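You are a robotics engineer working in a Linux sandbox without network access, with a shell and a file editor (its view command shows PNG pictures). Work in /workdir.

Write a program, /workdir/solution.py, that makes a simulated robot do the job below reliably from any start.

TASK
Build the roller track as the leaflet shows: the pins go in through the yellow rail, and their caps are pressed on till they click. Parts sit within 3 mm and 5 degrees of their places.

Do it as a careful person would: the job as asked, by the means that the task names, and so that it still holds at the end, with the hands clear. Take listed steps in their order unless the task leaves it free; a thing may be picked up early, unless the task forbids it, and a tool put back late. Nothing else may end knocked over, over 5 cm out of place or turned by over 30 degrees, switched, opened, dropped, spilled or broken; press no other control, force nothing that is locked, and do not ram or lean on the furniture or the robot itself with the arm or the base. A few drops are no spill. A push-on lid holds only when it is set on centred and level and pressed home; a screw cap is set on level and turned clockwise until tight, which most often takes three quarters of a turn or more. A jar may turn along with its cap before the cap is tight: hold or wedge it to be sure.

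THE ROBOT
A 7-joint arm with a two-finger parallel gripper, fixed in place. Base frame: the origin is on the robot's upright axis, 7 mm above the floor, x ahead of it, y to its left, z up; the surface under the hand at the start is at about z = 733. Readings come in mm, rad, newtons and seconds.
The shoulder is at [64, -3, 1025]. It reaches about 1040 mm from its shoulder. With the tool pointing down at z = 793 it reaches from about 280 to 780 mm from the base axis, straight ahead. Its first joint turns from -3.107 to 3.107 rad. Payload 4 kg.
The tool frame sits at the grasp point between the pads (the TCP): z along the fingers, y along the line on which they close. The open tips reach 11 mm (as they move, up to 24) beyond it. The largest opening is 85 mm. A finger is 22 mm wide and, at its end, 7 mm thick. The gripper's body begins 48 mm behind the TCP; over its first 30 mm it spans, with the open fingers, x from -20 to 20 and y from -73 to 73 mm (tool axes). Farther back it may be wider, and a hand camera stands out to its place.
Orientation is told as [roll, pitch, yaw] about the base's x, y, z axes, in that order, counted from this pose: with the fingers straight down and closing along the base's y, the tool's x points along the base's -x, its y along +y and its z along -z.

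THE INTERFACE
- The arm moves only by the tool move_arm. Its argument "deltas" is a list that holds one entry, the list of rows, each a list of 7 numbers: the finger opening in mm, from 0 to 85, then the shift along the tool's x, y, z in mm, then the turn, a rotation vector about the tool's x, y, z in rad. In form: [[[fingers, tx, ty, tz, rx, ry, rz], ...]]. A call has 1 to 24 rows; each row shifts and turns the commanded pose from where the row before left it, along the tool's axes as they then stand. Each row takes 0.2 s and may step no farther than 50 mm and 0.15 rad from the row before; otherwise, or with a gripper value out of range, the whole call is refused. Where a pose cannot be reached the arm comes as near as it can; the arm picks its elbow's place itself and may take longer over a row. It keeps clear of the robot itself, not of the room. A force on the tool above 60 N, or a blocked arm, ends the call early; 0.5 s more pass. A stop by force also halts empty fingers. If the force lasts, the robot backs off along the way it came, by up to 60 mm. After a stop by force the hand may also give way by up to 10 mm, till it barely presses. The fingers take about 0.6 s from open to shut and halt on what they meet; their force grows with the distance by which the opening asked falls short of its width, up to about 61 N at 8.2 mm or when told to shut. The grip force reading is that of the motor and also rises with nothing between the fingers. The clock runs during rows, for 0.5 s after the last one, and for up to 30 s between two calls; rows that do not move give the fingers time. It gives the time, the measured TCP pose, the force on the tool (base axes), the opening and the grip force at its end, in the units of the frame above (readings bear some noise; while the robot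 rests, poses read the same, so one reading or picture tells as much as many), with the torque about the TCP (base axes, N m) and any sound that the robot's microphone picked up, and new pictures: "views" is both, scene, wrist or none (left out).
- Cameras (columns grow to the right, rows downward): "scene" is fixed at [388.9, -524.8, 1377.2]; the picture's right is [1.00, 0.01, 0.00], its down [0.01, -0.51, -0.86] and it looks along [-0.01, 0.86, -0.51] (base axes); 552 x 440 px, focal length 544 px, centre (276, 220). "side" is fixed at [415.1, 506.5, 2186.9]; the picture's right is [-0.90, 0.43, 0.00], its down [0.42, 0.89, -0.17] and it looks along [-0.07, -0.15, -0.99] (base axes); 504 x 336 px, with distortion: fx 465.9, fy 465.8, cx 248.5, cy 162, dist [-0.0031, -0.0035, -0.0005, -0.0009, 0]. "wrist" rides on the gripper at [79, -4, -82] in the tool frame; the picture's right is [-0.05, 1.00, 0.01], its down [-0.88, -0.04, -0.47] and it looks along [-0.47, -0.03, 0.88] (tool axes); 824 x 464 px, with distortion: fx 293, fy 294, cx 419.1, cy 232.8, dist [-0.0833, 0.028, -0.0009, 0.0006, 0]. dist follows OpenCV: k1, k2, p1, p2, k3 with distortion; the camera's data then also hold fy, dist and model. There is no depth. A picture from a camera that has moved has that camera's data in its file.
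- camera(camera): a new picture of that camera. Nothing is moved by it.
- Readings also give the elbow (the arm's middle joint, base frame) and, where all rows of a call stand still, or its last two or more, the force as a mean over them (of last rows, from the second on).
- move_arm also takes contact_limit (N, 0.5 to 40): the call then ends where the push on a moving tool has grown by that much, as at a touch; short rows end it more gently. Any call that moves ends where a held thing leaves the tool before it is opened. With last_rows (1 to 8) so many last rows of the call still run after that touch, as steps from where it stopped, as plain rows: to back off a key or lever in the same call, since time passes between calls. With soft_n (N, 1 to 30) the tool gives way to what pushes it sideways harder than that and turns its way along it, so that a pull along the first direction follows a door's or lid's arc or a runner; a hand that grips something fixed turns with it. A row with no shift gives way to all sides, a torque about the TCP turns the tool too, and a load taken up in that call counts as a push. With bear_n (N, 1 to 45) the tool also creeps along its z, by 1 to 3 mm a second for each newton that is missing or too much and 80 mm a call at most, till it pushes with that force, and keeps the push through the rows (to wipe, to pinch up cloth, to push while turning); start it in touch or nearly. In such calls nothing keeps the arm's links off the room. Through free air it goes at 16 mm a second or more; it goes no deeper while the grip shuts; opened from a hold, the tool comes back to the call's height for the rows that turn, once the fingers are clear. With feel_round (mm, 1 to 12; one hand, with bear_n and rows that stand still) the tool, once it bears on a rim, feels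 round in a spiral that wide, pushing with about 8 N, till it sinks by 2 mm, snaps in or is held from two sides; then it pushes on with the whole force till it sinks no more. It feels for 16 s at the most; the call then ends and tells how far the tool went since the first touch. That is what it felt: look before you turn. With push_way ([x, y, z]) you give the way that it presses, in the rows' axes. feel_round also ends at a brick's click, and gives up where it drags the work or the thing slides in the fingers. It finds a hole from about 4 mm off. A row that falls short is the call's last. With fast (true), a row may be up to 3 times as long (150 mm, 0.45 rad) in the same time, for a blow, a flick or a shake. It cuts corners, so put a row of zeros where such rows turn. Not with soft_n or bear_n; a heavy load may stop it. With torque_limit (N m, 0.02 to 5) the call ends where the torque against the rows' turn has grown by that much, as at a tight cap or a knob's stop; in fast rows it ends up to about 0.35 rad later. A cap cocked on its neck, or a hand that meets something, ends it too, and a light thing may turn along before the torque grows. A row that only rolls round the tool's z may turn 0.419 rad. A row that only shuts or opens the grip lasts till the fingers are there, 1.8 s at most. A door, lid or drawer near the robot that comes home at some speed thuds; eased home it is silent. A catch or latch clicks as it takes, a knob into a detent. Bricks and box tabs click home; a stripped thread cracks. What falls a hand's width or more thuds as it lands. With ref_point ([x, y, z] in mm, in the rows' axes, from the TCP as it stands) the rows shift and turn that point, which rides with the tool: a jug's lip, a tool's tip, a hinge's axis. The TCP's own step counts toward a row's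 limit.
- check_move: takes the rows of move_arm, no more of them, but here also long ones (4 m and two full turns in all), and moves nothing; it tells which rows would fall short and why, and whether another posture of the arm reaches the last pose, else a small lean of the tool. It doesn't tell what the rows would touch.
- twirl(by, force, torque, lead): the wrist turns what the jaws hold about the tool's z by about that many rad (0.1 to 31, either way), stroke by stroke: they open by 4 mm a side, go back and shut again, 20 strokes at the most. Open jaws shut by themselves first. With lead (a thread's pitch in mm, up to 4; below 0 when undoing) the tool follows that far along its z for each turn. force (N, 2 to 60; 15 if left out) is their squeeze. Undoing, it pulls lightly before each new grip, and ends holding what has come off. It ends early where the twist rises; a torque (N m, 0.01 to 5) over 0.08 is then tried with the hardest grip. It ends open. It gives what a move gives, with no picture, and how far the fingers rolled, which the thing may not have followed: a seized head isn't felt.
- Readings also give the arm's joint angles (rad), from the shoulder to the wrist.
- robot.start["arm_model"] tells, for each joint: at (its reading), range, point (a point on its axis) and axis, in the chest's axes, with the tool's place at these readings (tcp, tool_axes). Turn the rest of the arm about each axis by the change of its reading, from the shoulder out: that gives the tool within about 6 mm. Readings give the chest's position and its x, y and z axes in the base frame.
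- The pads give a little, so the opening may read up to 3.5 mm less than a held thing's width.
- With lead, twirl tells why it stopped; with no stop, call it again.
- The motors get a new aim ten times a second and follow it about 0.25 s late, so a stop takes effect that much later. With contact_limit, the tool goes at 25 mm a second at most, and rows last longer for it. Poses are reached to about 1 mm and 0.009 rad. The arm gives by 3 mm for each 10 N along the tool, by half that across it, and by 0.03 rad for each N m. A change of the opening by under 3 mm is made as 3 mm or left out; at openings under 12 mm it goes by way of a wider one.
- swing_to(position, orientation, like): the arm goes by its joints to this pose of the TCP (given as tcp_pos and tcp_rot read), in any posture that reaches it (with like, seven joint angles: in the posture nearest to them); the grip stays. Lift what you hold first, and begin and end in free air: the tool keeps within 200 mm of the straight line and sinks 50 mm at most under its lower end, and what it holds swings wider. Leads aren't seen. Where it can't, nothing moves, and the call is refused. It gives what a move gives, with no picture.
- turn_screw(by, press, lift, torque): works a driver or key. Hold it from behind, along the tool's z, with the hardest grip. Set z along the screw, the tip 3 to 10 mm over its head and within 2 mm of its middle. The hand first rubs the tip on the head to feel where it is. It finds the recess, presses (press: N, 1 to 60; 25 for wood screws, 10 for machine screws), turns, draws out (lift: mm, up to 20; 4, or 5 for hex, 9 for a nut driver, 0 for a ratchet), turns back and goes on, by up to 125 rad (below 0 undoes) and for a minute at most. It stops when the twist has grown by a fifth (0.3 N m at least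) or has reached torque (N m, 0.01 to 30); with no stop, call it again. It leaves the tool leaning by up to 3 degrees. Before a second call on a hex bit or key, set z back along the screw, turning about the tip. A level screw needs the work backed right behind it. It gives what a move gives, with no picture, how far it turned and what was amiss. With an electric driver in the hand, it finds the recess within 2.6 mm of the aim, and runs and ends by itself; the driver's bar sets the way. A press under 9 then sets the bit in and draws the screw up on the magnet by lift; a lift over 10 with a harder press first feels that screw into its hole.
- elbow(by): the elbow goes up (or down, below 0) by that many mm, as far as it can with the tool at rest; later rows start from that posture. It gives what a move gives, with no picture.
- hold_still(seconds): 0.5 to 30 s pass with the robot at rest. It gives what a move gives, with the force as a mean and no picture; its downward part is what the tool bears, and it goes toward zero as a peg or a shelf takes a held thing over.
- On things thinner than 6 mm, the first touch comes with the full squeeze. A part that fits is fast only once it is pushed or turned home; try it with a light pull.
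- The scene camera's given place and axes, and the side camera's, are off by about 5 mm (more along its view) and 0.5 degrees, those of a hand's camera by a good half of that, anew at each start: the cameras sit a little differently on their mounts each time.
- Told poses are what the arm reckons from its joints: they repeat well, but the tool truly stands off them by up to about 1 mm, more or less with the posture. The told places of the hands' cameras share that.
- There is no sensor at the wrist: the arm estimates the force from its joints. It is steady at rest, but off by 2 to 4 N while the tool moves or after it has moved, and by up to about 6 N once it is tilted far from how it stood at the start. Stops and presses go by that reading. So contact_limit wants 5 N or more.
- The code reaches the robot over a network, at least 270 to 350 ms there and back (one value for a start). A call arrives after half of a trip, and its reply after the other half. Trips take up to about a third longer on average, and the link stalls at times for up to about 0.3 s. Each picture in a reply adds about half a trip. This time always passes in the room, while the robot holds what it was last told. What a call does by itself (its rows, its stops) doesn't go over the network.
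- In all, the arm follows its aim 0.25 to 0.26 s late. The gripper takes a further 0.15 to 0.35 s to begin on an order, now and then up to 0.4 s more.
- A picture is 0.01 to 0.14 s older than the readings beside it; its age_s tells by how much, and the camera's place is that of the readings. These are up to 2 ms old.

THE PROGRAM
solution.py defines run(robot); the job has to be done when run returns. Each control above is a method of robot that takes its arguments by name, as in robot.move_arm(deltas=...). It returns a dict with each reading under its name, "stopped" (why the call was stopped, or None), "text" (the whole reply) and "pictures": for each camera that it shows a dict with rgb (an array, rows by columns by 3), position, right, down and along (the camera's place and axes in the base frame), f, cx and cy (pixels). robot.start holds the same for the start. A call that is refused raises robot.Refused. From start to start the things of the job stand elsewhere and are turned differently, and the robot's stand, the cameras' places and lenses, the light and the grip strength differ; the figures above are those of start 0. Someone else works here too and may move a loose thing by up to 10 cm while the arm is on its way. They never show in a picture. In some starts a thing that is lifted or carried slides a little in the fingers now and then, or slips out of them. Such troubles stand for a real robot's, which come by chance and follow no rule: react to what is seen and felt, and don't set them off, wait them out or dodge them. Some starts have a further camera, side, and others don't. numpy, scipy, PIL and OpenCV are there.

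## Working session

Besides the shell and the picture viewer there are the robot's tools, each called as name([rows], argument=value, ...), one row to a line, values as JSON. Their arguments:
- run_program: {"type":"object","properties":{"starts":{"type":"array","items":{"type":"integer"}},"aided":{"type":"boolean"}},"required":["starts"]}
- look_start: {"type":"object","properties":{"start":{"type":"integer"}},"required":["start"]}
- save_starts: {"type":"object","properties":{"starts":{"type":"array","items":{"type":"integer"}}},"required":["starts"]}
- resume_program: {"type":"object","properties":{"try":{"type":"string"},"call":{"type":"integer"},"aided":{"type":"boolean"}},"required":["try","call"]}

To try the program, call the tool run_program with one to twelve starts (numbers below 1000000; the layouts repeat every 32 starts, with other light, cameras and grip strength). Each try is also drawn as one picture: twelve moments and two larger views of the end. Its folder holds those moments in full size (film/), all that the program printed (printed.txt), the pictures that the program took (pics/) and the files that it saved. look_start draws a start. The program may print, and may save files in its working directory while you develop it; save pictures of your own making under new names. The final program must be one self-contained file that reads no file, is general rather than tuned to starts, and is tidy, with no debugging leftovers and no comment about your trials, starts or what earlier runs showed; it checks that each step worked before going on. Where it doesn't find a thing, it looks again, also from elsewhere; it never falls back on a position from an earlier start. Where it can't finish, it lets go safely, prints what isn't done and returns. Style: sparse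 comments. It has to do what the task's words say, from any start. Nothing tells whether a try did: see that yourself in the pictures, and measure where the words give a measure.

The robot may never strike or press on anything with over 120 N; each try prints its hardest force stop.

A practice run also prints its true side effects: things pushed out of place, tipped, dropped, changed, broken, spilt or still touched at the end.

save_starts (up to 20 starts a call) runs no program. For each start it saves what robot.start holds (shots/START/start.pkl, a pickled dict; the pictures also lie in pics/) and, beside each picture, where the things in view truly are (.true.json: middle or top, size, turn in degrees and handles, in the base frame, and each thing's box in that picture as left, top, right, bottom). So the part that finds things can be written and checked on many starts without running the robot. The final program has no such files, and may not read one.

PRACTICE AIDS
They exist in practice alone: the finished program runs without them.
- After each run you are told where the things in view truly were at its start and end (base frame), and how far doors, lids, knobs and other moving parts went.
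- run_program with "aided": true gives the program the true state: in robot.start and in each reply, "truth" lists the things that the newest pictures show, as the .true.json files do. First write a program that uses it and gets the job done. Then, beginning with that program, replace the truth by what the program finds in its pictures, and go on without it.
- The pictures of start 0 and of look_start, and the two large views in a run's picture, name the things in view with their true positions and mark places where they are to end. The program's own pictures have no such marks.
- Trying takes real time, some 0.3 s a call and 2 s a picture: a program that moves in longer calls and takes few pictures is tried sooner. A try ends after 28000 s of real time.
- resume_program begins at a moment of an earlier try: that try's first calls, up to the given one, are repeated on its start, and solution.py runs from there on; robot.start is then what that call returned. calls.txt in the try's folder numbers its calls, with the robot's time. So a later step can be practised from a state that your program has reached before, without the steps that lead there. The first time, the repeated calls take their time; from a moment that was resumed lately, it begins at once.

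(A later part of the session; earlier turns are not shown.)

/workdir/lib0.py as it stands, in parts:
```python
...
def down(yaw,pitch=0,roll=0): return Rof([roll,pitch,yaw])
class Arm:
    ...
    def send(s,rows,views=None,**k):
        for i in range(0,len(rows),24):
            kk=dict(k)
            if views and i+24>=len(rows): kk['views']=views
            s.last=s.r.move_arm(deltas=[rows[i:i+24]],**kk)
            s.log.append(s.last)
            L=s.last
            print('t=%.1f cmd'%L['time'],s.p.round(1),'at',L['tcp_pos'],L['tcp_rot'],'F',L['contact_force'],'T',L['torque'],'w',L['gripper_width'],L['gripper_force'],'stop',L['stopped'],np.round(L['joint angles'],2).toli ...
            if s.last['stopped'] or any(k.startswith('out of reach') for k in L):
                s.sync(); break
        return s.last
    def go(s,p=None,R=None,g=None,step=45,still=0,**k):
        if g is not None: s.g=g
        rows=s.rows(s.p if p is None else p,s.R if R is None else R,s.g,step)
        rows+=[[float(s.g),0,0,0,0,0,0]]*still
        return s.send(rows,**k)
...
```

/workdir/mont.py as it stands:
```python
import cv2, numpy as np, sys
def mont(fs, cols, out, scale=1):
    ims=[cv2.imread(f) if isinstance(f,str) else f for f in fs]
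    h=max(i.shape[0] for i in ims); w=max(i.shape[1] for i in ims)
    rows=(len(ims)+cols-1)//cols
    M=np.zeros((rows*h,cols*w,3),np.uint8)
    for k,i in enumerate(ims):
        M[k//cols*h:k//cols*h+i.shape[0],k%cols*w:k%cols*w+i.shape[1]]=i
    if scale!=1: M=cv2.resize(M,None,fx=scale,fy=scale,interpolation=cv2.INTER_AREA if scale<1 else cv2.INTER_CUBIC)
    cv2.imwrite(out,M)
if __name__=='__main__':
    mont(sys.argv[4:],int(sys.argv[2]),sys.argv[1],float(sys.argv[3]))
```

View /workdir/v/a.png

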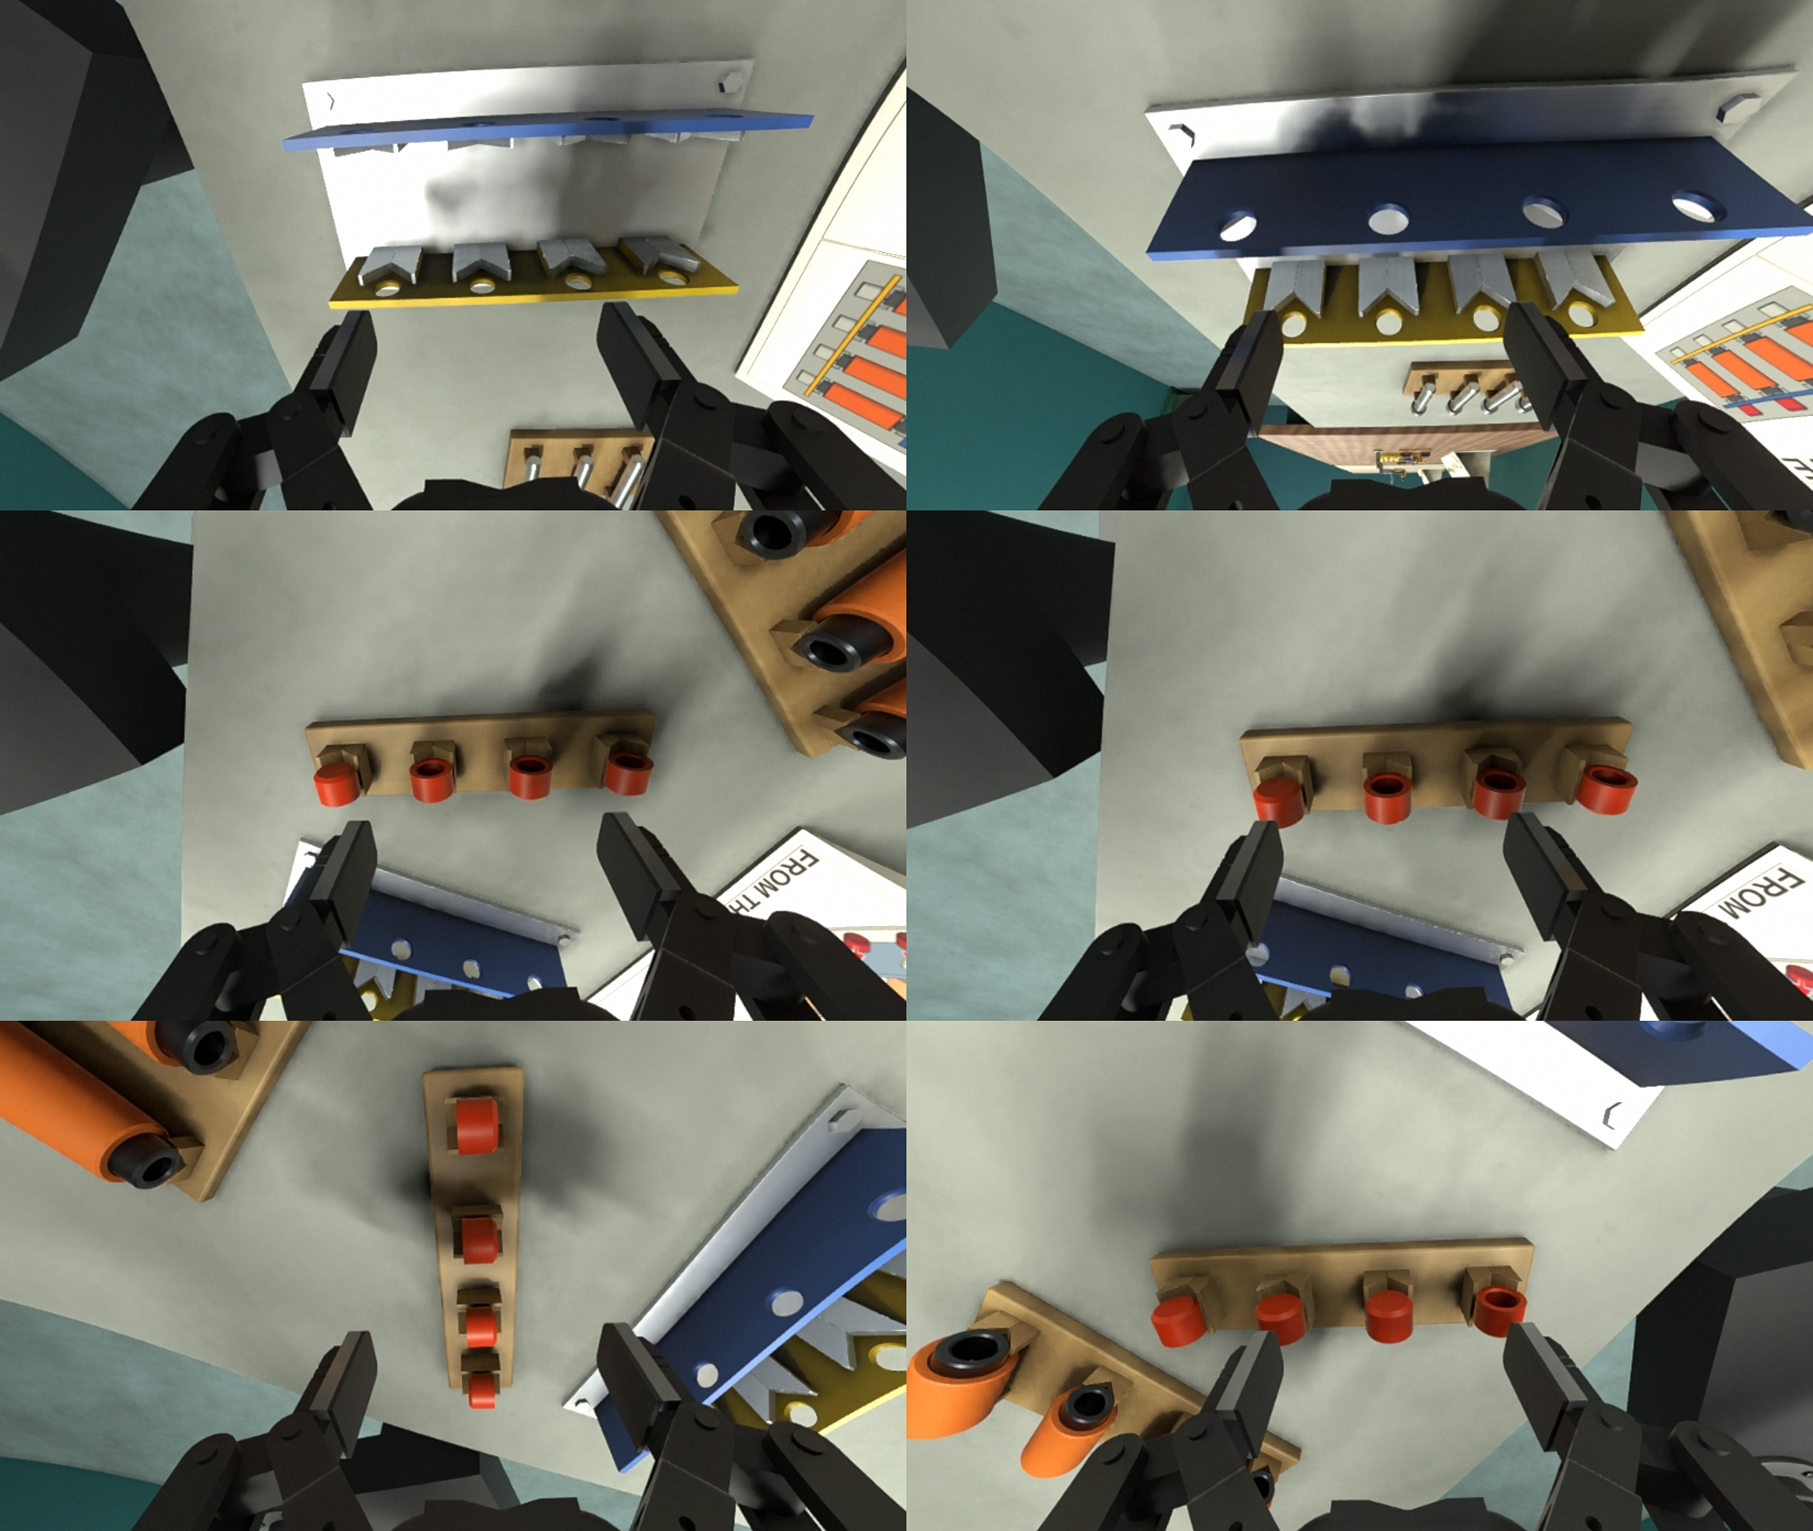

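View /workdir/v/b.png

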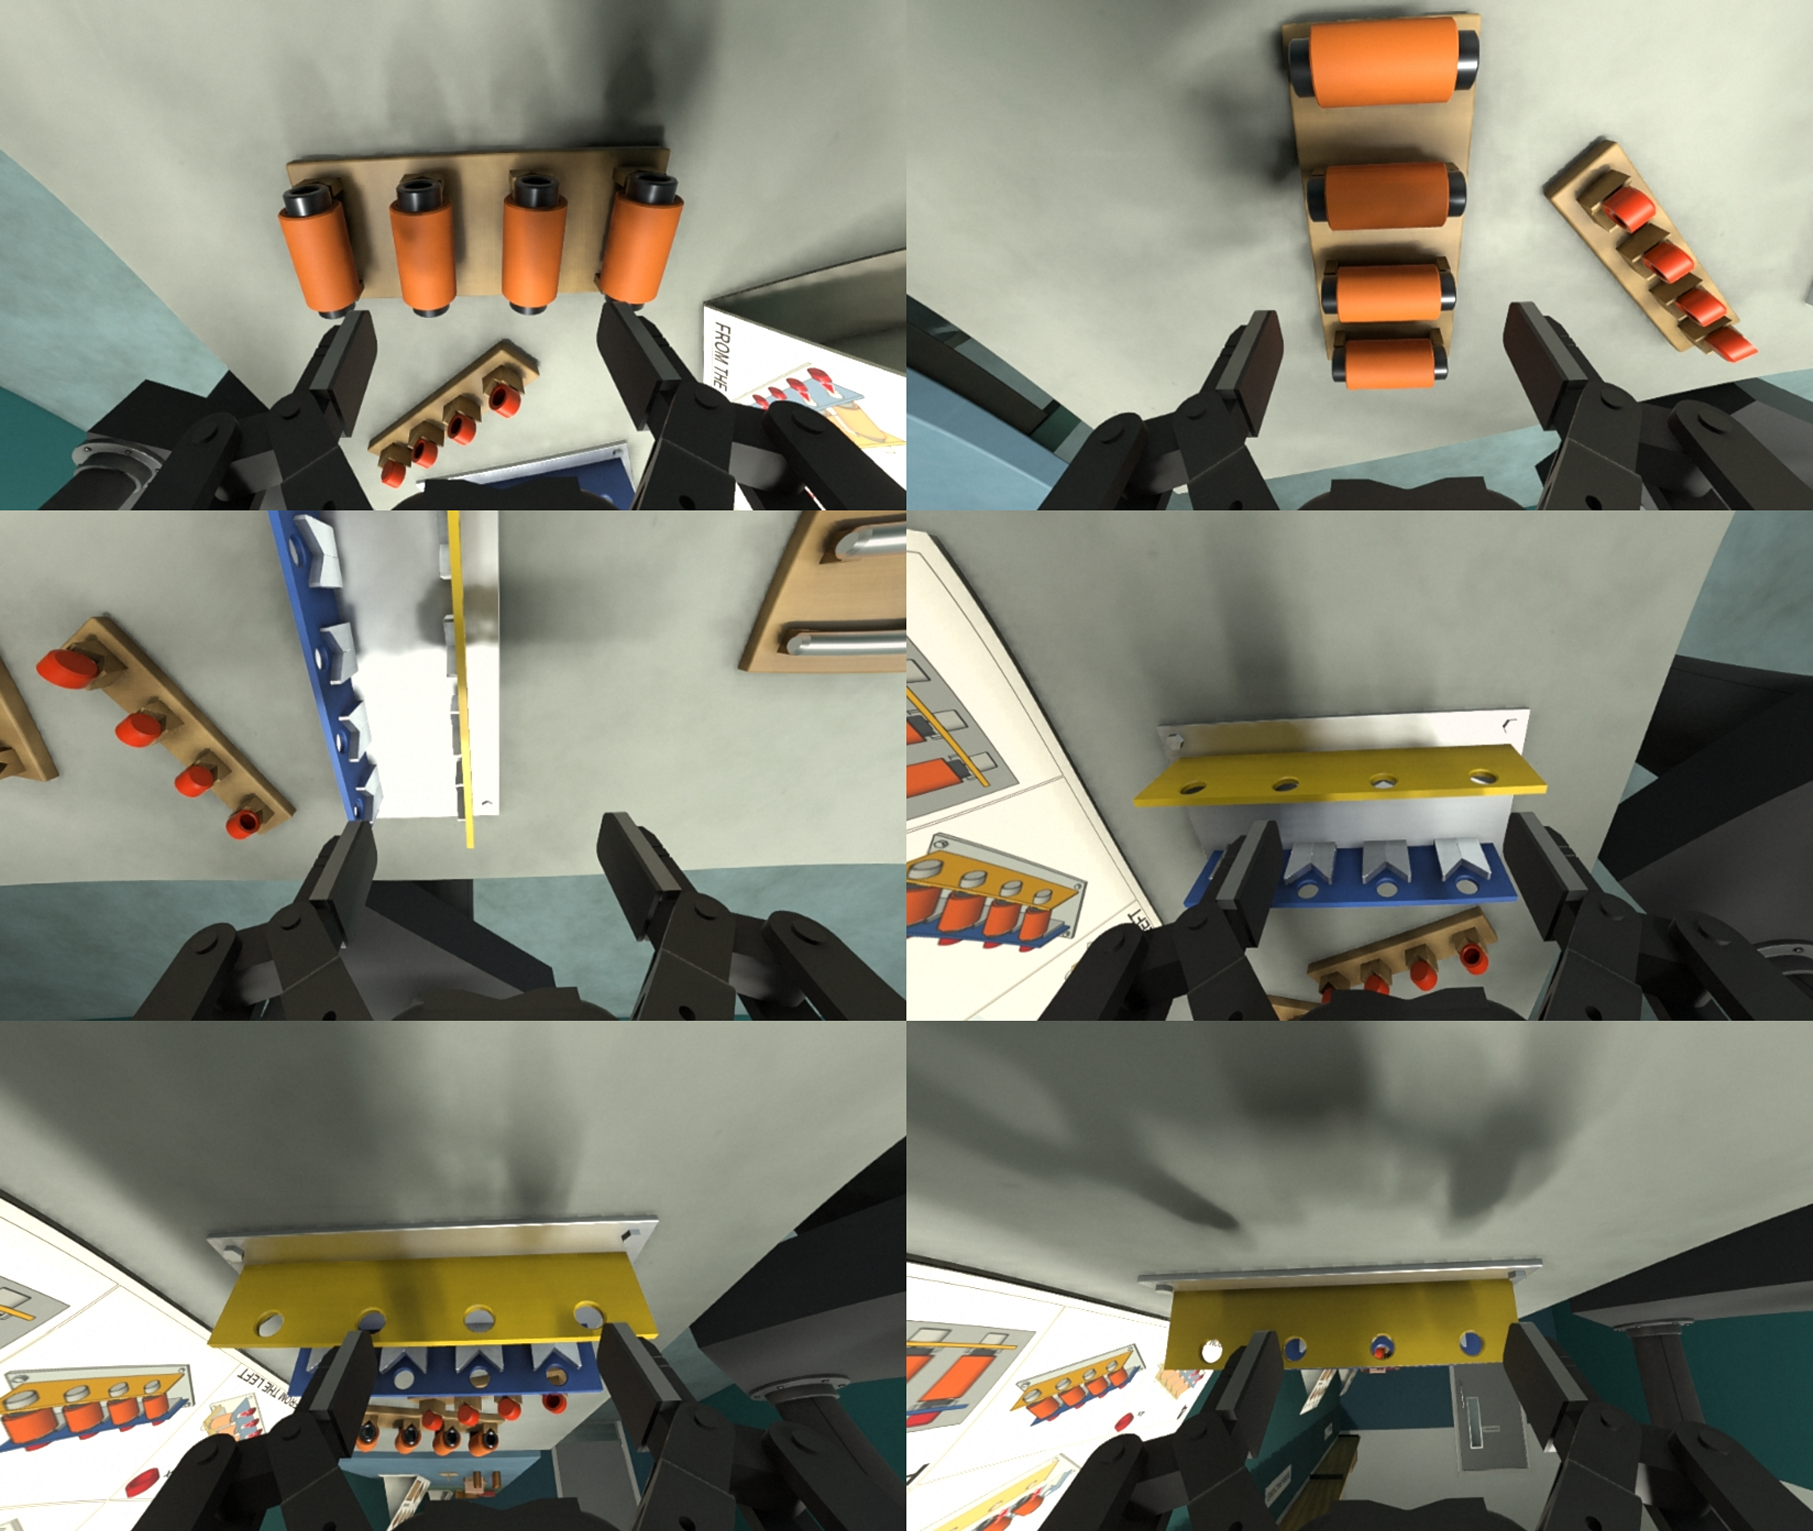

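View /workdir/v/c.png

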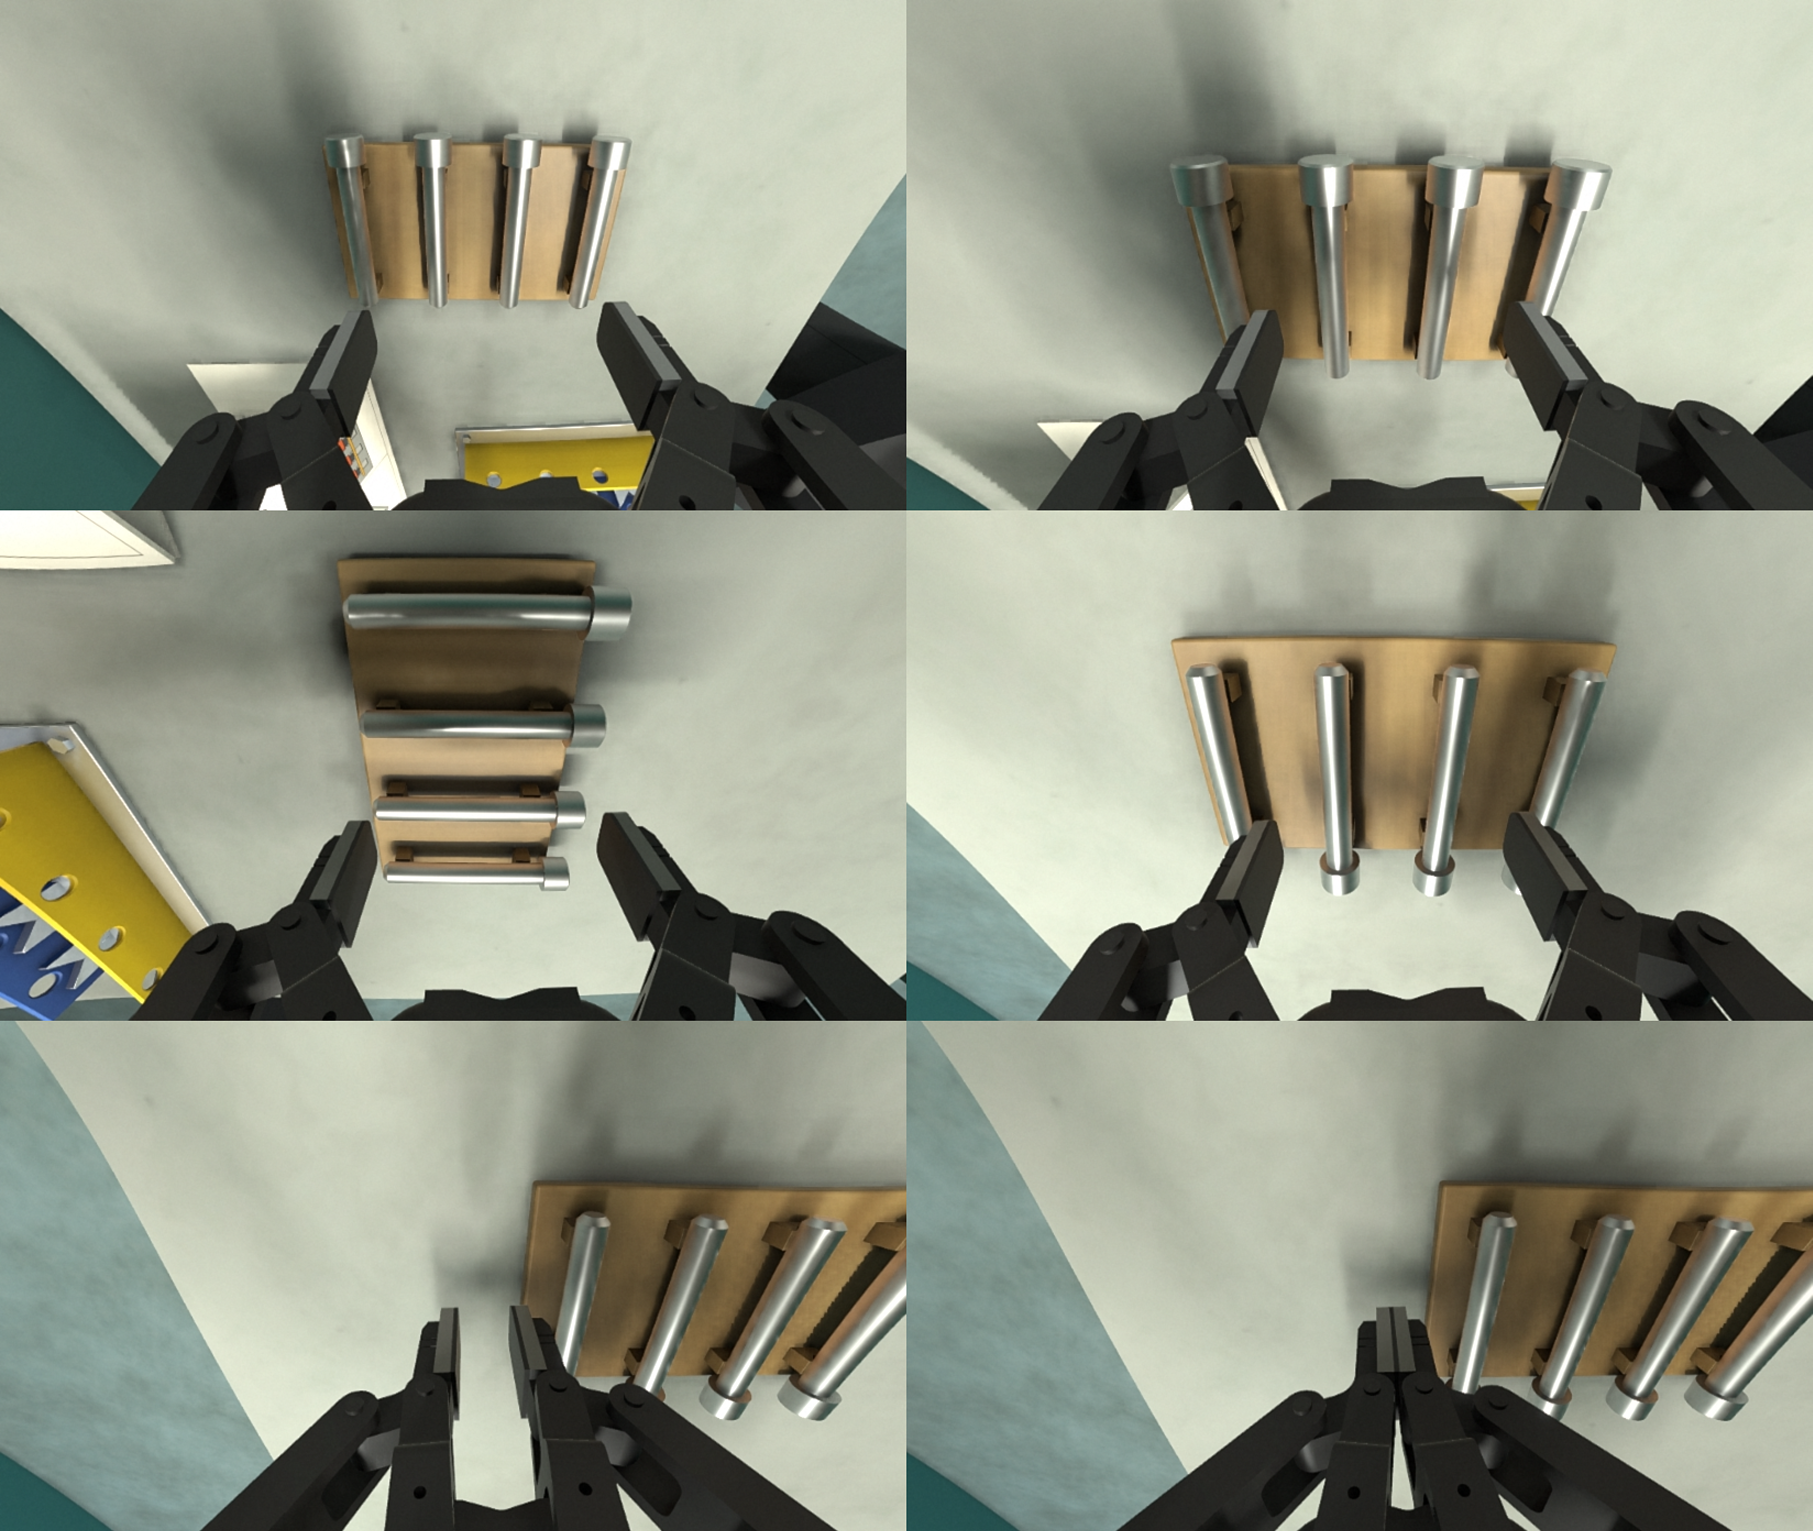

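```bash
cd /workdir; cat > camlib.py <<'E'
import numpy as np, cv2, json, glob
class Cam:
    def __init__(s,f):
        j=json.load(open(f.replace('.png','.json'))); s.j=j
        s.bgr=cv2.imread(f); s.p=np.array(j['position']); s.R=np.array([j['right'],j['down'],j['along']]).T
        s.K=np.array([[j['f'],0,j['cx']],[0,j.get('fy',j['f']),j['cy']],[0,0,1]]); s.D=np.array(j.get('dist',[0]*5),float)
    def ray(s,uv):
        n=cv2.undistortPointsIter(np.array(uv,float).reshape(-1,1,2),s.K,s.D,None,None,(3,50,1e-8)).reshape(-1,2)
        d=np.c_[n,np.ones(len(n))]@s.R.T
        return d/np.linalg.norm(d,axis=1,keepdims=True)
    def proj(s,P):
        q=(np.array(P,float).reshape(-1,3)-s.p)@s.R
        return cv2.projectPoints(q,np.zeros(3),np.zeros(3),s.K,s.D)[0].reshape(-1,2)
def tri(obs):
    A=np.zeros((3,3));b=np.zeros(3)
    for c,uv in obs:
        d=c.ray(uv)[0];M=np.eye(3)-np.outer(d,d);A+=M;b+=M@c.p
    P=np.linalg.solve(A,b)
    return P,[np.round(c.proj(P)[0]-uv,1).tolist() for c,uv in obs]
E
cat > t1.py <<'E'
from camlib import *
f=sorted(glob.glob('runs/004_start0/pics/0*_wrist.png')); C=[Cam(x) for x in f]
def m(i,x,y): return (C[i],np.array([(x/1.1)%824,(y/1.1)%464]))
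np.set_printoptions(precision=1,suppress=True)
pts={
'yh_far':[m(12,1192,788),m(13,270,1323),m(14,1212,1351)],
'yh2':[m(12,1285,784),m(13,372,1321),m(14,1295,1349)],
'yh3':[m(12,1383,781),m(13,479,1319),m(14,1382,1346)],
'yh_near':[m(12,1483,777),m(13,588,1316),m(14,1471,1343)],
'ytop_far_out':[m(12,1133,800),m(13,208,1342),m(14,1165,1369)],
'ytop_near_out':[m(12,1547,786),m(13,659,1333),m(2,330,308)],
'ybot_near_out':[m(12,1512,744),m(13,622,1252),m(14,1513,1280)],
'ybot_far_out':[m(12,1176,758),m(13,247,1266),m(14,1173,1292)],
'btop_near_in':[m(2,283,150),m(3,1148,260),m(12,1518,895)],
'btop_far_in':[m(2,812,127),m(12,1185,902),m(13,290,1394)],
'bh_near':[m(3,1238,223),m(12,1467,887),m(13,556,1377)],
'bh2':[m(3,1388,217),m(12,1386,889),m(13,479,1378)],
'bh3':[m(3,1545,212),m(12,1307,891),m(13,403,1379)],
}
u=np.array([np.cos(np.radians(46)),np.sin(np.radians(46)),0]);v=np.array([-u[1],u[0],0])
for k,o in pts.items():
    P,e=tri(o);print(k,P,np.array([P@u,P@v]),e)
E
python3 t1.py
```

```text
yh_far [458.2 341.5 776.7] [564.  -92.4] [[1.2, -0.4], [0.2, 1.1], [-1.2, -0.2]]
yh2 [422.1 303.7 776.4] [511.7 -92.7] [[0.9, -0.2], [-0.4, 0.6], [-0.5, -0.2]]
yh3 [385.7 266.8 776.1] [459.9 -92.1] [[0.2, -0.0], [0.1, 0.1], [-0.3, -0.0]]
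yh_near [349.6 229.2 776.4] [407.7 -92.2] [[-0.4, 0.1], [0.9, -0.1], [-0.4, -0.0]]
ytop_far_out [478.5 362.2 787. ] [592.9 -92.5] [[0.3, -0.6], [0.5, 1.4], [-0.7, -0.4]]
ytop_near_out [329.3 207.7 787.2] [378.2 -92.6] [[0.8, -0.8], [-0.6, 0.7], [0.2, -0.4]]
ybot_near_out [330.1 207.8 739.1] [378.8 -93.1] [[-1.0, -0.2], [3.6, 0.7], [-2.0, -0.7]]
ybot_far_out [479.1 363.  738.7] [593.9 -92.4] [[2.2, 0.3], [-2.5, 0.5], [-0.1, -0.2]]
btop_near_in [270.6 263.5 787.1] [377.5 -11.6] [[-0.1, -0.5], [2.4, -0.6], [1.2, 0.6]]
btop_far_in [419.8 417.2 787.8] [591.7 -12.1] [[-4.1, -0.4], [-0.4, 0.4], [-1.3, 0.8]]
bh_near [288.8 287.4 776. ] [407.3  -8.1] [[-0.7, 0.8], [-0.2, 0.5], [-0.1, -0.7]]
bh2 [325.8 324.6 775.7] [459.8  -8.8] [[2.4, 0.1], [0.7, 0.2], [0.5, -0.3]]
bh3 [362.8 362.2 775.9] [512.6  -9.4] [[1.9, 0.4], [0.3, -0.5], [0.5, 0.0]]
```

```bash
cd /workdir; cat > common0.py <<'E'
d=np.radians
U=np.array([np.cos(d(46)),np.sin(d(46)),0]);V=np.array([-U[1],U[0],0]);Z=np.array([0,0,1.])
def hole(i): return U*(407.6+52.1*i)+V*-92.4+Z*776.2
def tr(a,n):
    print([(t['centre'],t['yaw'],t['tilt']) for t in a.last['truth'] if t['name']==n])
E
cat > body.py <<'E'
def run(robot):
    a=Arm(robot)
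    rs=[[90,543,767],[141.5,570,767],[193,597,767],[244,624,767]]
    for i in range(2):
        c=np.array(rs[i],float)
        a.go(c+Z*80,down(d(-62.3)),g=50)
        a.go(c+Z*14,step=20)
        a.go(g=26,still=3,views='wrist')
        a.go(c+Z*80,step=30)
        p=hole(i)+V*42.2
        a.go(p+Z*70,down(d(-44)),views='wrist')
        a.go(p+Z*42,step=20,views='wrist')
        a.go(p+Z*12,step=4,contact_limit=6)
        a.go(g=44,still=3)
        a.go(p+Z*70,step=25,views='wrist'); tr(a,'roller')
    c=np.array([635.3,152,760.]); ax=np.array([np.cos(d(-47)),np.sin(d(-47)),0])
    gp=c+ax*55
    a.go(gp+Z*90,down(d(-47)),g=40)
    a.go(gp+Z*13,step=20,views='wrist')
    a.go(g=0,still=3,views='wrist')
    a.go(gp+Z*70,step=20,still=3,views='wrist'); tr(a,'axle pin')
    h=hole(1)+Z*13
    a.go(h-V*121+Z*40,down(d(-44)))
    a.go(h-V*116,step=15,still=2,views='both'); tr(a,'axle pin')
    for s in [108,100,90,70,40,30,24,18,14,11,9]:
        a.go(h-V*s,step=4,contact_limit=20,still=2)
    a.go(views='both'); tr(a,'axle pin')
    a.go(g=36,still=3)
    a.go(a.p+Z*50,views='both'); tr(a,'axle pin'); tr(a,'roller')
E
cat lib0.py common0.py body.py > solution.py
```

```text
(no output)
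```

run_program(starts=[0], aided=true)

```text
start 0: the program ran to its end; ended at 76 s after 38 calls; force stops 0; side effects: none; picture: runs/005_start0/film.png
truly, at the start (base frame, mm): roller middle [90.0, 543.0, 767.0], turned 27.0 degrees; axle pin middle [600.0, 119.0, 760.0], turned -74.0 degrees; roller middle [142.0, 570.0, 767.0], turned 29.0 degrees; axle pin middle [635.0, 152.0, 760.0], turned -80.0 degrees; roller middle [193.0, 597.0, 767.0], turned -152.0 degrees; axle pin middle [671.0, 185.0, 760.0], turned -58.0 degrees; roller middle [244.0, 624.0, 767.0], turned 27.0 degrees; axle pin middle [706.0, 218.0, 760.0], turned -67.0 degrees; axle cap middle [202.0, 342.0, 766.0], turned -172.0 degrees; axle cap middle [216.0, 388.0, 766.0], turned -64.0 degrees; axle cap middle [229.0, 434.0, 766.0], turned -109.0 degrees; axle cap middle [242.0, 480.0, 766.0], turned -108.0 degrees; cap board middle [222.0, 411.0, 747.0], turned -16.0 degrees; leaflet middle [547.0, 533.0, 856.0], turned -44.0 degrees; roller board middle [167.0, 584.0, 746.0], turned -62.0 degrees
truly, at the end (base frame, mm): roller middle [319.0, 258.0, 775.0], turned 46.0 degrees; axle pin middle [600.0, 119.0, 760.0], turned -53.0 degrees; roller middle [355.0, 295.0, 775.0], turned -134.0 degrees; axle pin middle [357.0, 293.0, 776.0], turned -134.0 degrees; roller middle [193.0, 597.0, 767.0], turned 28.0 degrees; axle pin middle [671.0, 185.0, 760.0], turned -15.0 degrees; roller middle [244.0, 624.0, 767.0], turned 28.0 degrees; axle pin middle [706.0, 218.0, 760.0], turned -46.0 degrees; axle cap middle [202.0, 342.0, 766.0], turned -172.0 degrees; axle cap middle [216.0, 388.0, 766.0], turned -64.0 degrees; axle cap middle [229.0, 434.0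, 766.0], turned -109.0 degrees; axle cap middle [242.0, 480.0, 766.0], turned -108.0 degrees; cap board middle [222.0, 411.0, 747.0], turned -16.0 degrees; pin board middle [648.0, 174.0, 745.0], turned -47.0 degrees; leaflet middle [547.0, 533.0, 856.0], turned -44.0 degrees; roller board middle [167.0, 584.0, 746.0], turned -62.0 degrees
0.04] w 20.0 60.6 stop None [0.72, 0.65, 0.19, 1.92, -0.2, 0.59, 1.98] {'mean force': [0.07, -2.12, -2.01]}
t=63.4 cmd [407.4 245.7 789.2] at [407.8, 245.1, 787.7] [0.0, -0.002, -0.766] F [0.4, -3.3, -5.3] T [0.17, -0.21, 0.1] w 20.0 60.6 stop None [0.74, 0.65, 0.19, 1.92, -0.2, 0.59, 1.95] {'mean force': [0.31, -3.24, -4.94]}
t=65.0 cmd [403.1 249.8 789.2] at [405.9, 246.6, 787.7] [0.0, 0.0, -0.768] F [3.4, -6.4, -3.2] T [0.23, -0.17, 0.16] w 20.0 60.6 stop None [0.75, 0.65, 0.19, 1.92, -0.2, 0.59, 1.95] {'mean force': [3.34, -6.41, -3.11]}
t=66.6 cmd [398.7 254.  789.2] at [398.5, 253.5, 787.5] [-0.002, 0.003, -0.766] F [-1.5, -2.5, -3.1] T [0.39, -0.28, 0.02] w 20.0 60.1 stop None [0.77, 0.65, 0.18, 1.93, -0.21, 0.59, 1.93] {'mean force': [-1.04, -2.29, -3.05]}
t=68.0 cmd [395.9 256.8 789.2] at [397.1, 255.2, 787.5] [0.0, 0.0, -0.768] F [1.3, -3.9, -4.5] T [0.41, 0.05, 0.17] w 20.0 60.4 stop None [0.78, 0.65, 0.19, 1.93, -0.2, 0.58, 1.92] {'mean force': [0.85, -3.48, -4.05]}
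t=69.3 cmd [393.7 258.9 789.2] at [397.1, 255.2, 787.5] [0.0, -0.002, -0.768] F [4.2, -6.4, -4.4] T [0.19, -0.12, 0.16] w 20.0 60.6 stop None [0.78, 0.65, 0.19, 1.93, -0.2, 0.58, 1.92] {'mean force': [4.18, -6.34, -4.4]}
t=70.7 cmd [392.3 260.2 789.2] at [397.1, 255.2, 787.5] [0.0, -0.002, -0.768] F [7.4, -9.7, -4.6] T [0.23, -0.07, 0.24] w 20.0 60.3 stop None [0.78, 0.65, 0.19, 1.93, -0.2, 0.58, 1.92] {'mean force': [7.08, -9.36, -4.56]}
t=71.7 cmd [392.3 260.2 789.2] at [397.1, 255.2, 787.5] [0.0, -0.002, -0.768] F [7.3, -9.7, -4.5] T [0.23, -0.08, 0.22] w 20.0 60.6 stop None [0.78, 0.65, 0.19, 1.93, -0.2, 0.58, 1.92] {'mean force': [7.35, -9.63, -4.56]}
[([600.0, 119.0, 760.0], -53.0, 90), ([357.0, 294.0, 776.0], 179.0, 91), ([671.0, 185.0, 760.0], -15.0, 90), ([706.0, 218.0, 760.0], -46.0, 90)]
t=74.4 cmd [392.3 260.2 789.2] at [397.3, 255.3, 787.2] [0.0, 0.0, -0.766] F [-0.4, -1.2, -0.7] T [0.39, -0.13, -0.05] w 36.0 0.1 stop None [0.77, 0.65, 0.18, 1.93, -0.2, 0.58, 1.92] {'mean force': [-0.38, -1.37, -0.87]}
t=75.7 cmd [392.3 260.2 839.2] at [392.2, 259.5, 838.2] [0.003, 0.002, -0.766] F [-1.1, -2.4, -0.9] T [0.27, 0.02, -0.24] w 36.0 0.1 stop None [0.8, 0.54, 0.2, 1.9, -0.16, 0.72, 1.87] {}
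[([600.0, 119.0, 760.0], -53.0, 90), ([357.0, 293.0, 776.0], -134.0, 90), ([671.0, 185.0, 760.0], -15.0, 90), ([706.0, 218.0, 760.0], -46.0, 90)]
[([319.0, 258.0, 775.0], 46.0, 90), ([355.0, 295.0, 775.0], -134.0, 90), ([193.0, 597.0, 767.0], 28.0, 90), ([244.0, 624.0, 767.0], 28.0, 90)]
```

```bash
cd /workdir; sed 's/stop None \[[^]]*\]//; s/mean force//' runs/005_start0/printed.txt | cut -c1-190 | head -34; f=(runs/005_start0/pics/0*_wrist.png); python3 mont.py v/a.png 2 0.9 ${f[1]} ${f[7]} ${f[11]} ${f[12]} ${f[13]} ${f[14]}
```

```text
t=2.4 cmd [ 90. 543. 847.] at [89.5, 542.9, 846.5] [-0.002, 0.002, -1.086] F [1.6, -1.8, -1.5] T [0.12, 0.23, 0.16] w 50.4 0.0  {}
t=4.0 cmd [ 90. 543. 781.] at [90.3, 542.8, 782.0] [-0.002, 0.002, -1.088] F [-1.2, -0.5, -0.2] T [0.03, -0.23, 0.09] w 50.4 0.1  {}
t=6.0 cmd [ 90. 543. 781.] at [90.3, 542.4, 781.7] [-0.002, 0.0, -1.088] F [-0.7, -0.6, -0.5] T [0.09, -0.14, 0.09] w 31.6 35.5  {'': [-0.8, -0.66, -0.33]}
t=7.5 cmd [ 90. 543. 847.] at [90.5, 542.2, 847.8] [-0.002, 0.0, -1.088] F [0.4, -1.2, -4.1] T [0.18, -0.01, 0.14] w 31.6 35.0  {}
t=10.1 cmd [319.3 258.3 846.2] at [319.4, 257.6, 846.3] [-0.002, 0.003, -0.766] F [-0.4, -2.3, -3.4] T [0.16, -0.01, -0.13] w 31.6 35.7  {}
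t=11.5 cmd [319.3 258.3 818.2] at [319.7, 257.2, 817.8] [-0.002, 0.004, -0.768] F [-0.5, -1.0, -1.7] T [0.06, -0.21, 0.25] w 31.6 35.8  {}
t=14.0 cmd [319.3 258.3 788.2] at [319.2, 257.3, 789.4] [-0.002, 0.002, -0.768] F [-0.9, -2.5, 1.7] T [-0.16, -0.15, 0.04] w 31.6 35.6  {}
t=16.4 cmd [319.3 258.3 788.2] at [319.2, 257.3, 789.4] [-0.002, 0.002, -0.768] F [-0.4, -1.1, -1.7] T [-0.05, -0.04, 0.1] w 43.6 0.0  {'': [-0.31, -1.18, -1.65]}
t=17.8 cmd [319.3 258.3 846.2] at [319.5, 257.8, 846.8] [0.0, 0.002, -0.768] F [-0.1, -0.3, -0.4] T [-0.1, -0.05, 0.02] w 43.6 0.2  {}
[([319.0, 258.0, 775.0], 46.0, 90), ([141.0, 570.0, 767.0], -153.0, 90), ([193.0, 597.0, 767.0], -153.0, 90), ([244.0, 624.0, 767.0], -153.0, 90)]
t=21.1 cmd [141.5 570.  847. ] at [143.0, 569.7, 847.5] [0.002, 0.004, -1.086] F [0.4, -1.4, -0.4] T [-0.05, 0.11, 0.07] w 49.6 0.1  {}
t=23.4 cmd [141.5 570.  781. ] at [141.8, 570.0, 781.4] [0.004, 0.004, -1.086] F [0.8, -2.5, 0.0] T [0.25, 0.04, 0.2] w 49.6 0.2  {}
t=25.4 cmd [141.5 570.  781. ] at [141.8, 569.8, 781.4] [0.002, 0.002, -1.086] F [-0.1, -2.2, -0.3] T [0.17, -0.04, 0.14] w 31.6 36.2  {'': [0.13, -2.33, -0.17]}
t=27.0 cmd [141.5 570.  847. ] at [142.1, 569.3, 847.4] [0.002, 0.002, -1.086] F [-1.7, 0.4, -2.8] T [-0.16, -0.44, 0.03] w 31.6 35.9  {}
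t=30.2 cmd [355.4 295.8 846.2] at [355.4, 295.9, 845.5] [0.002, -0.002, -0.77] F [-0.3, -0.1, -2.2] T [-0.11, 0.03, -0.06] w 31.6 35.8  {}
t=31.7 cmd [355.4 295.8 818.2] at [355.9, 296.2, 818.2] [0.002, -0.002, -0.77] F [-0.6, -1.6, -0.4] T [0.06, -0.12, 0.14] w 31.6 35.9  {}
t=34.3 cmd [355.4 295.8 788.2] at [355.6, 295.0, 789.4] [0.0, 0.001, -0.77] F [-0.8, -4.5, 2.5] T [-0.09, -0.04, 0.04] w 31.6 36.0  {}
t=37.2 cmd [355.4 295.8 788.2] at [355.4, 294.3, 789.5] [0.002, -0.001, -0.77] F [-0.7, -1.1, -1.1] T [0.06, -0.06, 0.1] w 44.0 0.1  {'': [0.21, -0.62, -1.06]}
t=38.7 cmd [355.4 295.8 846.2] at [355.7, 295.4, 845.7] [0.002, -0.001, -0.77] F [0.7, -0.3, -1.8] T [-0.01, 0.19, 0.16] w 43.6 0.0  {}
[([319.0, 258.0, 775.0], 46.0, 90), ([355.0, 295.0, 775.0], -134.0, 90), ([193.0, 597.0, 767.0], 28.0, 90), ([244.0, 624.0, 767.0], 28.0, 90)]
t=41.4 cmd [672.8 111.8 850. ] at [673.6, 111.0, 848.7] [-0.002, 0.005, -0.818] F [-1.5, -0.6, -0.3] T [-0.25, -0.28, -0.03] w 40.0 0.0  {}
t=43.0 cmd [672.8 111.8 773. ] at [673.4, 110.9, 770.9] [0.0, 0.002, -0.819] F [-0.7, 0.0, -1.0] T [-0.15, -0.02, 0.09] w 39.6 0.1  {}
t=45.4 cmd [672.8 111.8 773. ] at [673.4, 110.9, 771.2] [0.0, 0.002, -0.819] F [-0.5, 0.1, -0.6] T [-0.18, -0.05, 0.1] w 20.0 61.5  {'': [-0.53, 0.0, -0.85]}
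t=47.5 cmd [672.8 111.8 830. ] at [673.1, 111.1, 828.2] [0.0, 0.0, -0.819] F [-0.7, -0.8, -1.5] T [0.09, -0.36, -0.08] w 20.0 60.5  {'': [-0.77, -0.81, -1.33]}
[([600.0, 119.0, 760.0], -53.0, 90), ([635.0, 151.0, 817.0], -155.0, 90), ([671.0, 185.0, 760.0], -15.0, 90), ([706.0, 218.0, 760.0], -46.0, 90)]
t=49.5 cmd [472.8 182.4 829.2] at [473.4, 181.3, 827.6] [0.002, -0.002, -0.766] F [-0.5, -0.2, -2.2] T [-0.07, -0.15, -0.07] w 20.0 60.4  {}
t=51.3 cmd [469.2 185.9 789.2] at [469.3, 185.1, 787.2] [0.0, 0.002, -0.766] F [0.3, -0.2, -1.6] T [-0.18, 0.16, 0.0] w 20.0 60.6  {'': [0.08, -0.44, -1.94]}
[([600.0, 119.0, 760.0], -53.0, 90), ([429.0, 224.0, 776.0], -144.0, 90), ([671.0, 185.0, 760.0], -15.0, 90), ([706.0, 218.0, 760.0], -46.0, 90)]
t=53.1 cmd [463.5 191.5 789.2] at [464.0, 190.4, 787.6] [0.0, 0.0, -0.768] F [-0.2, -0.6, -2.0] T [-0.03, -0.09, 0.14] w 20.0 60.6  {'': [-0.19, -0.68, -1.98]}
t=54.7 cmd [457.7 197.  789.2] at [457.8, 196.5, 787.3] [0.0, 0.0, -0.766] F [-0.8, -0.7, -1.3] T [-0.01, -0.06, 0.23] w 20.0 61.1  {'': [-0.42, -1.2, -1.48]}
t=56.5 cmd [450.5 204.  789.2] at [450.9, 203.1, 787.5] [0.0, -0.002, -0.766] F [-0.3, -2.5, -4.0] T [0.17, -0.07, 0.11] w 20.0 60.9  {'': [-0.15, -2.68, -3.97]}
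t=58.7 cmd [436.2 217.9 789.2] at [436.5, 217.3, 787.5] [0.0, 0.002, -0.766] F [-0.6, 0.0, -1.9] T [-0.11, -0.07, 0.06] w 20.0 60.6  {'': [-0.44, -0.37, -1.93]}
t=61.6 cmd [414.6 238.7 789.2] at [414.8, 238.2, 787.7] [0.0, -0.002, -0.766] F [-0.1, -1.9, -2.0] T [0.33, -0.12, -0.04] w 20.0 60.6  {'': [0.07, -2.12, -2.01]}
t=63.4 cmd [407.4 245.7 789.2] at [407.8, 245.1, 787.7] [0.0, -0.002, -0.766] F [0.4, -3.3, -5.3] T [0.17, -0.21, 0.1] w 20.0 60.6  {'': [0.31, -3.24, -4.94]}
```

View /workdir/v/a.png

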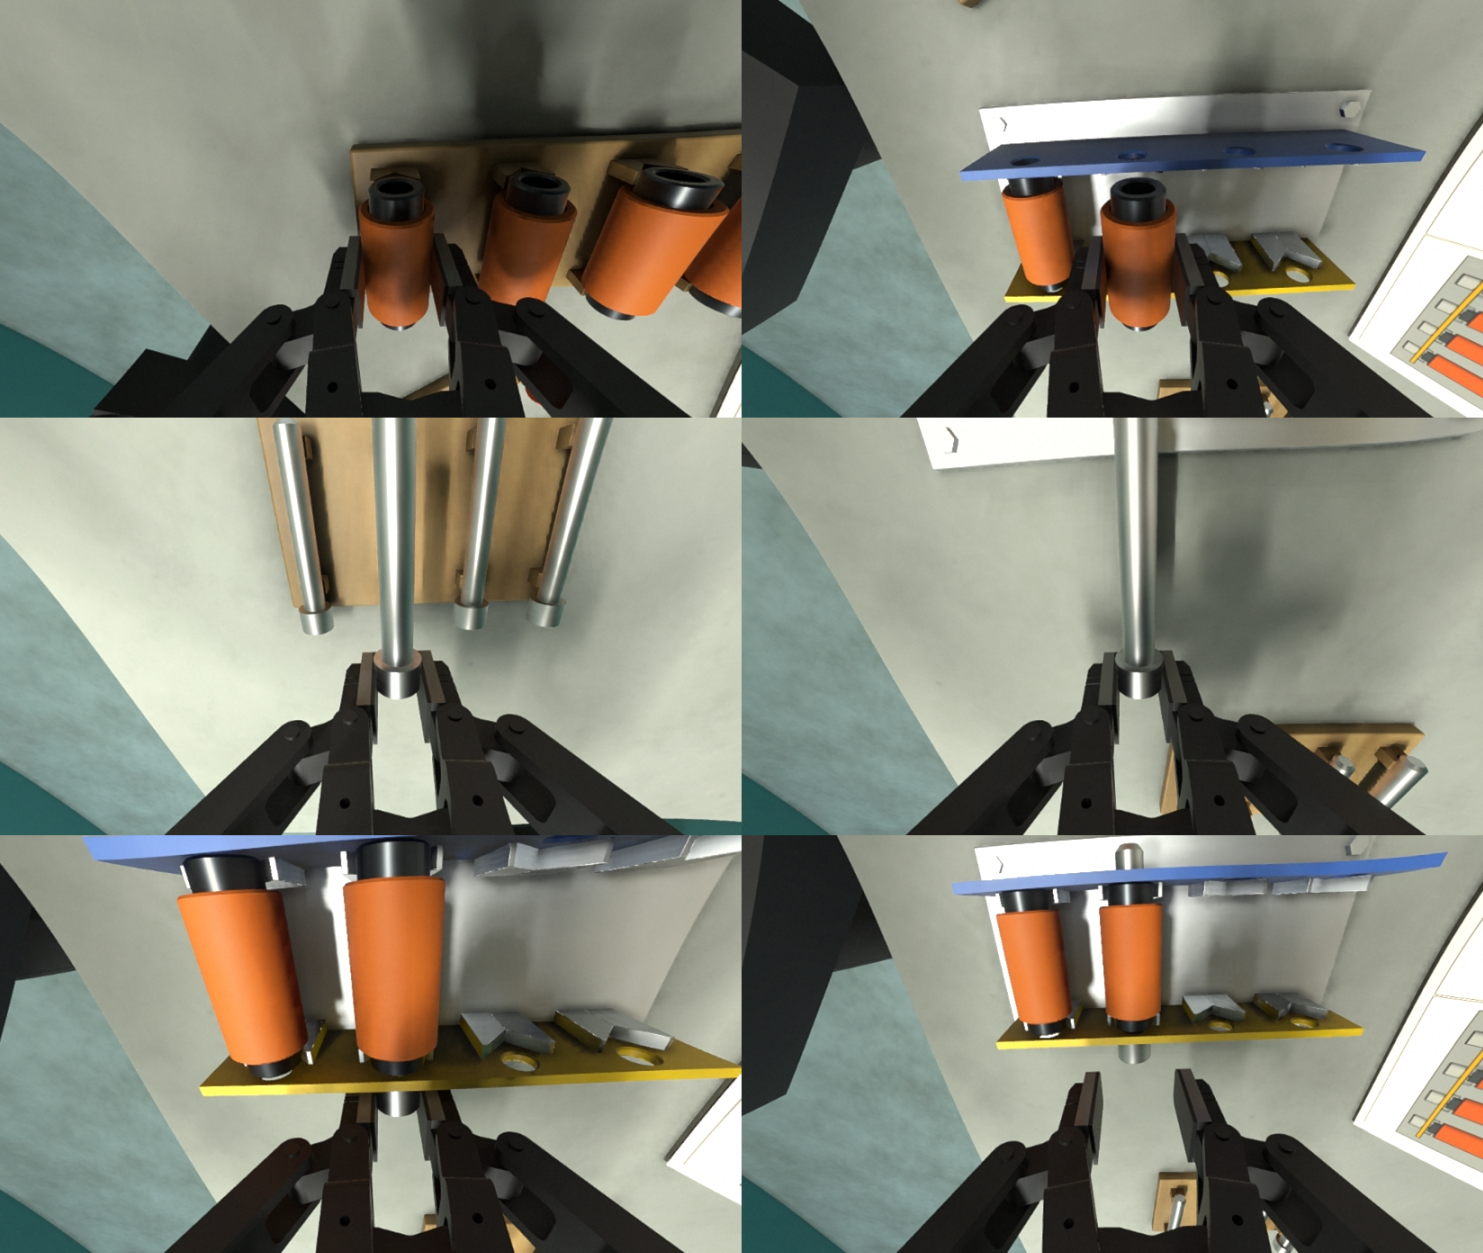

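```bash
cd /workdir; python3 - <<'E'
s=open('lib0.py').read()
s=s.replace("np.round(L['joint angles'],2).tolist(),","").replace("KN={","KN={'mean force',").replace("'T',L['torque'],","").replace("L['tcp_rot'],'F',L['contact_force']","'F',L.get('mean force',L['contact_force'])")
open('lib0.py','w').write(s)
E
cat > body.py <<'E'
def run(robot):
    a=Arm(robot)
    c=np.array([202.4,342,765.5]); ax=np.array([np.cos(d(-16)),np.sin(d(-16)),0])
    gp=c-ax*5
    a.go(gp+Z*75,down(d(-16)),g=36)
    a.go(gp+Z*18,step=15,views='wrist')
    a.go(g=0,still=3,views='wrist')
    a.go(gp+Z*70,step=20,still=3,views='wrist'); tr(a,'axle cap')
    h=hole(1)+Z*18+V*84.5
    a.go(h+V*36+Z*40,down(d(-44)))
    a.go(h+V*36,step=15,still=2,views='both'); tr(a,'axle cap')
    for s in [28,25,22,19,16,13,10,7]:
        a.go(h+V*s,step=4,contact_limit=30,still=2,views='wrist'); tr(a,'axle cap'); tr(a,'axle pin')
    a.go(g=36,still=3)
    a.go(a.p+Z*50,views='both'); tr(a,'axle pin'); tr(a,'axle cap')
E
cat lib0.py common0.py body.py > solution.py
```

```text
(no output)
```

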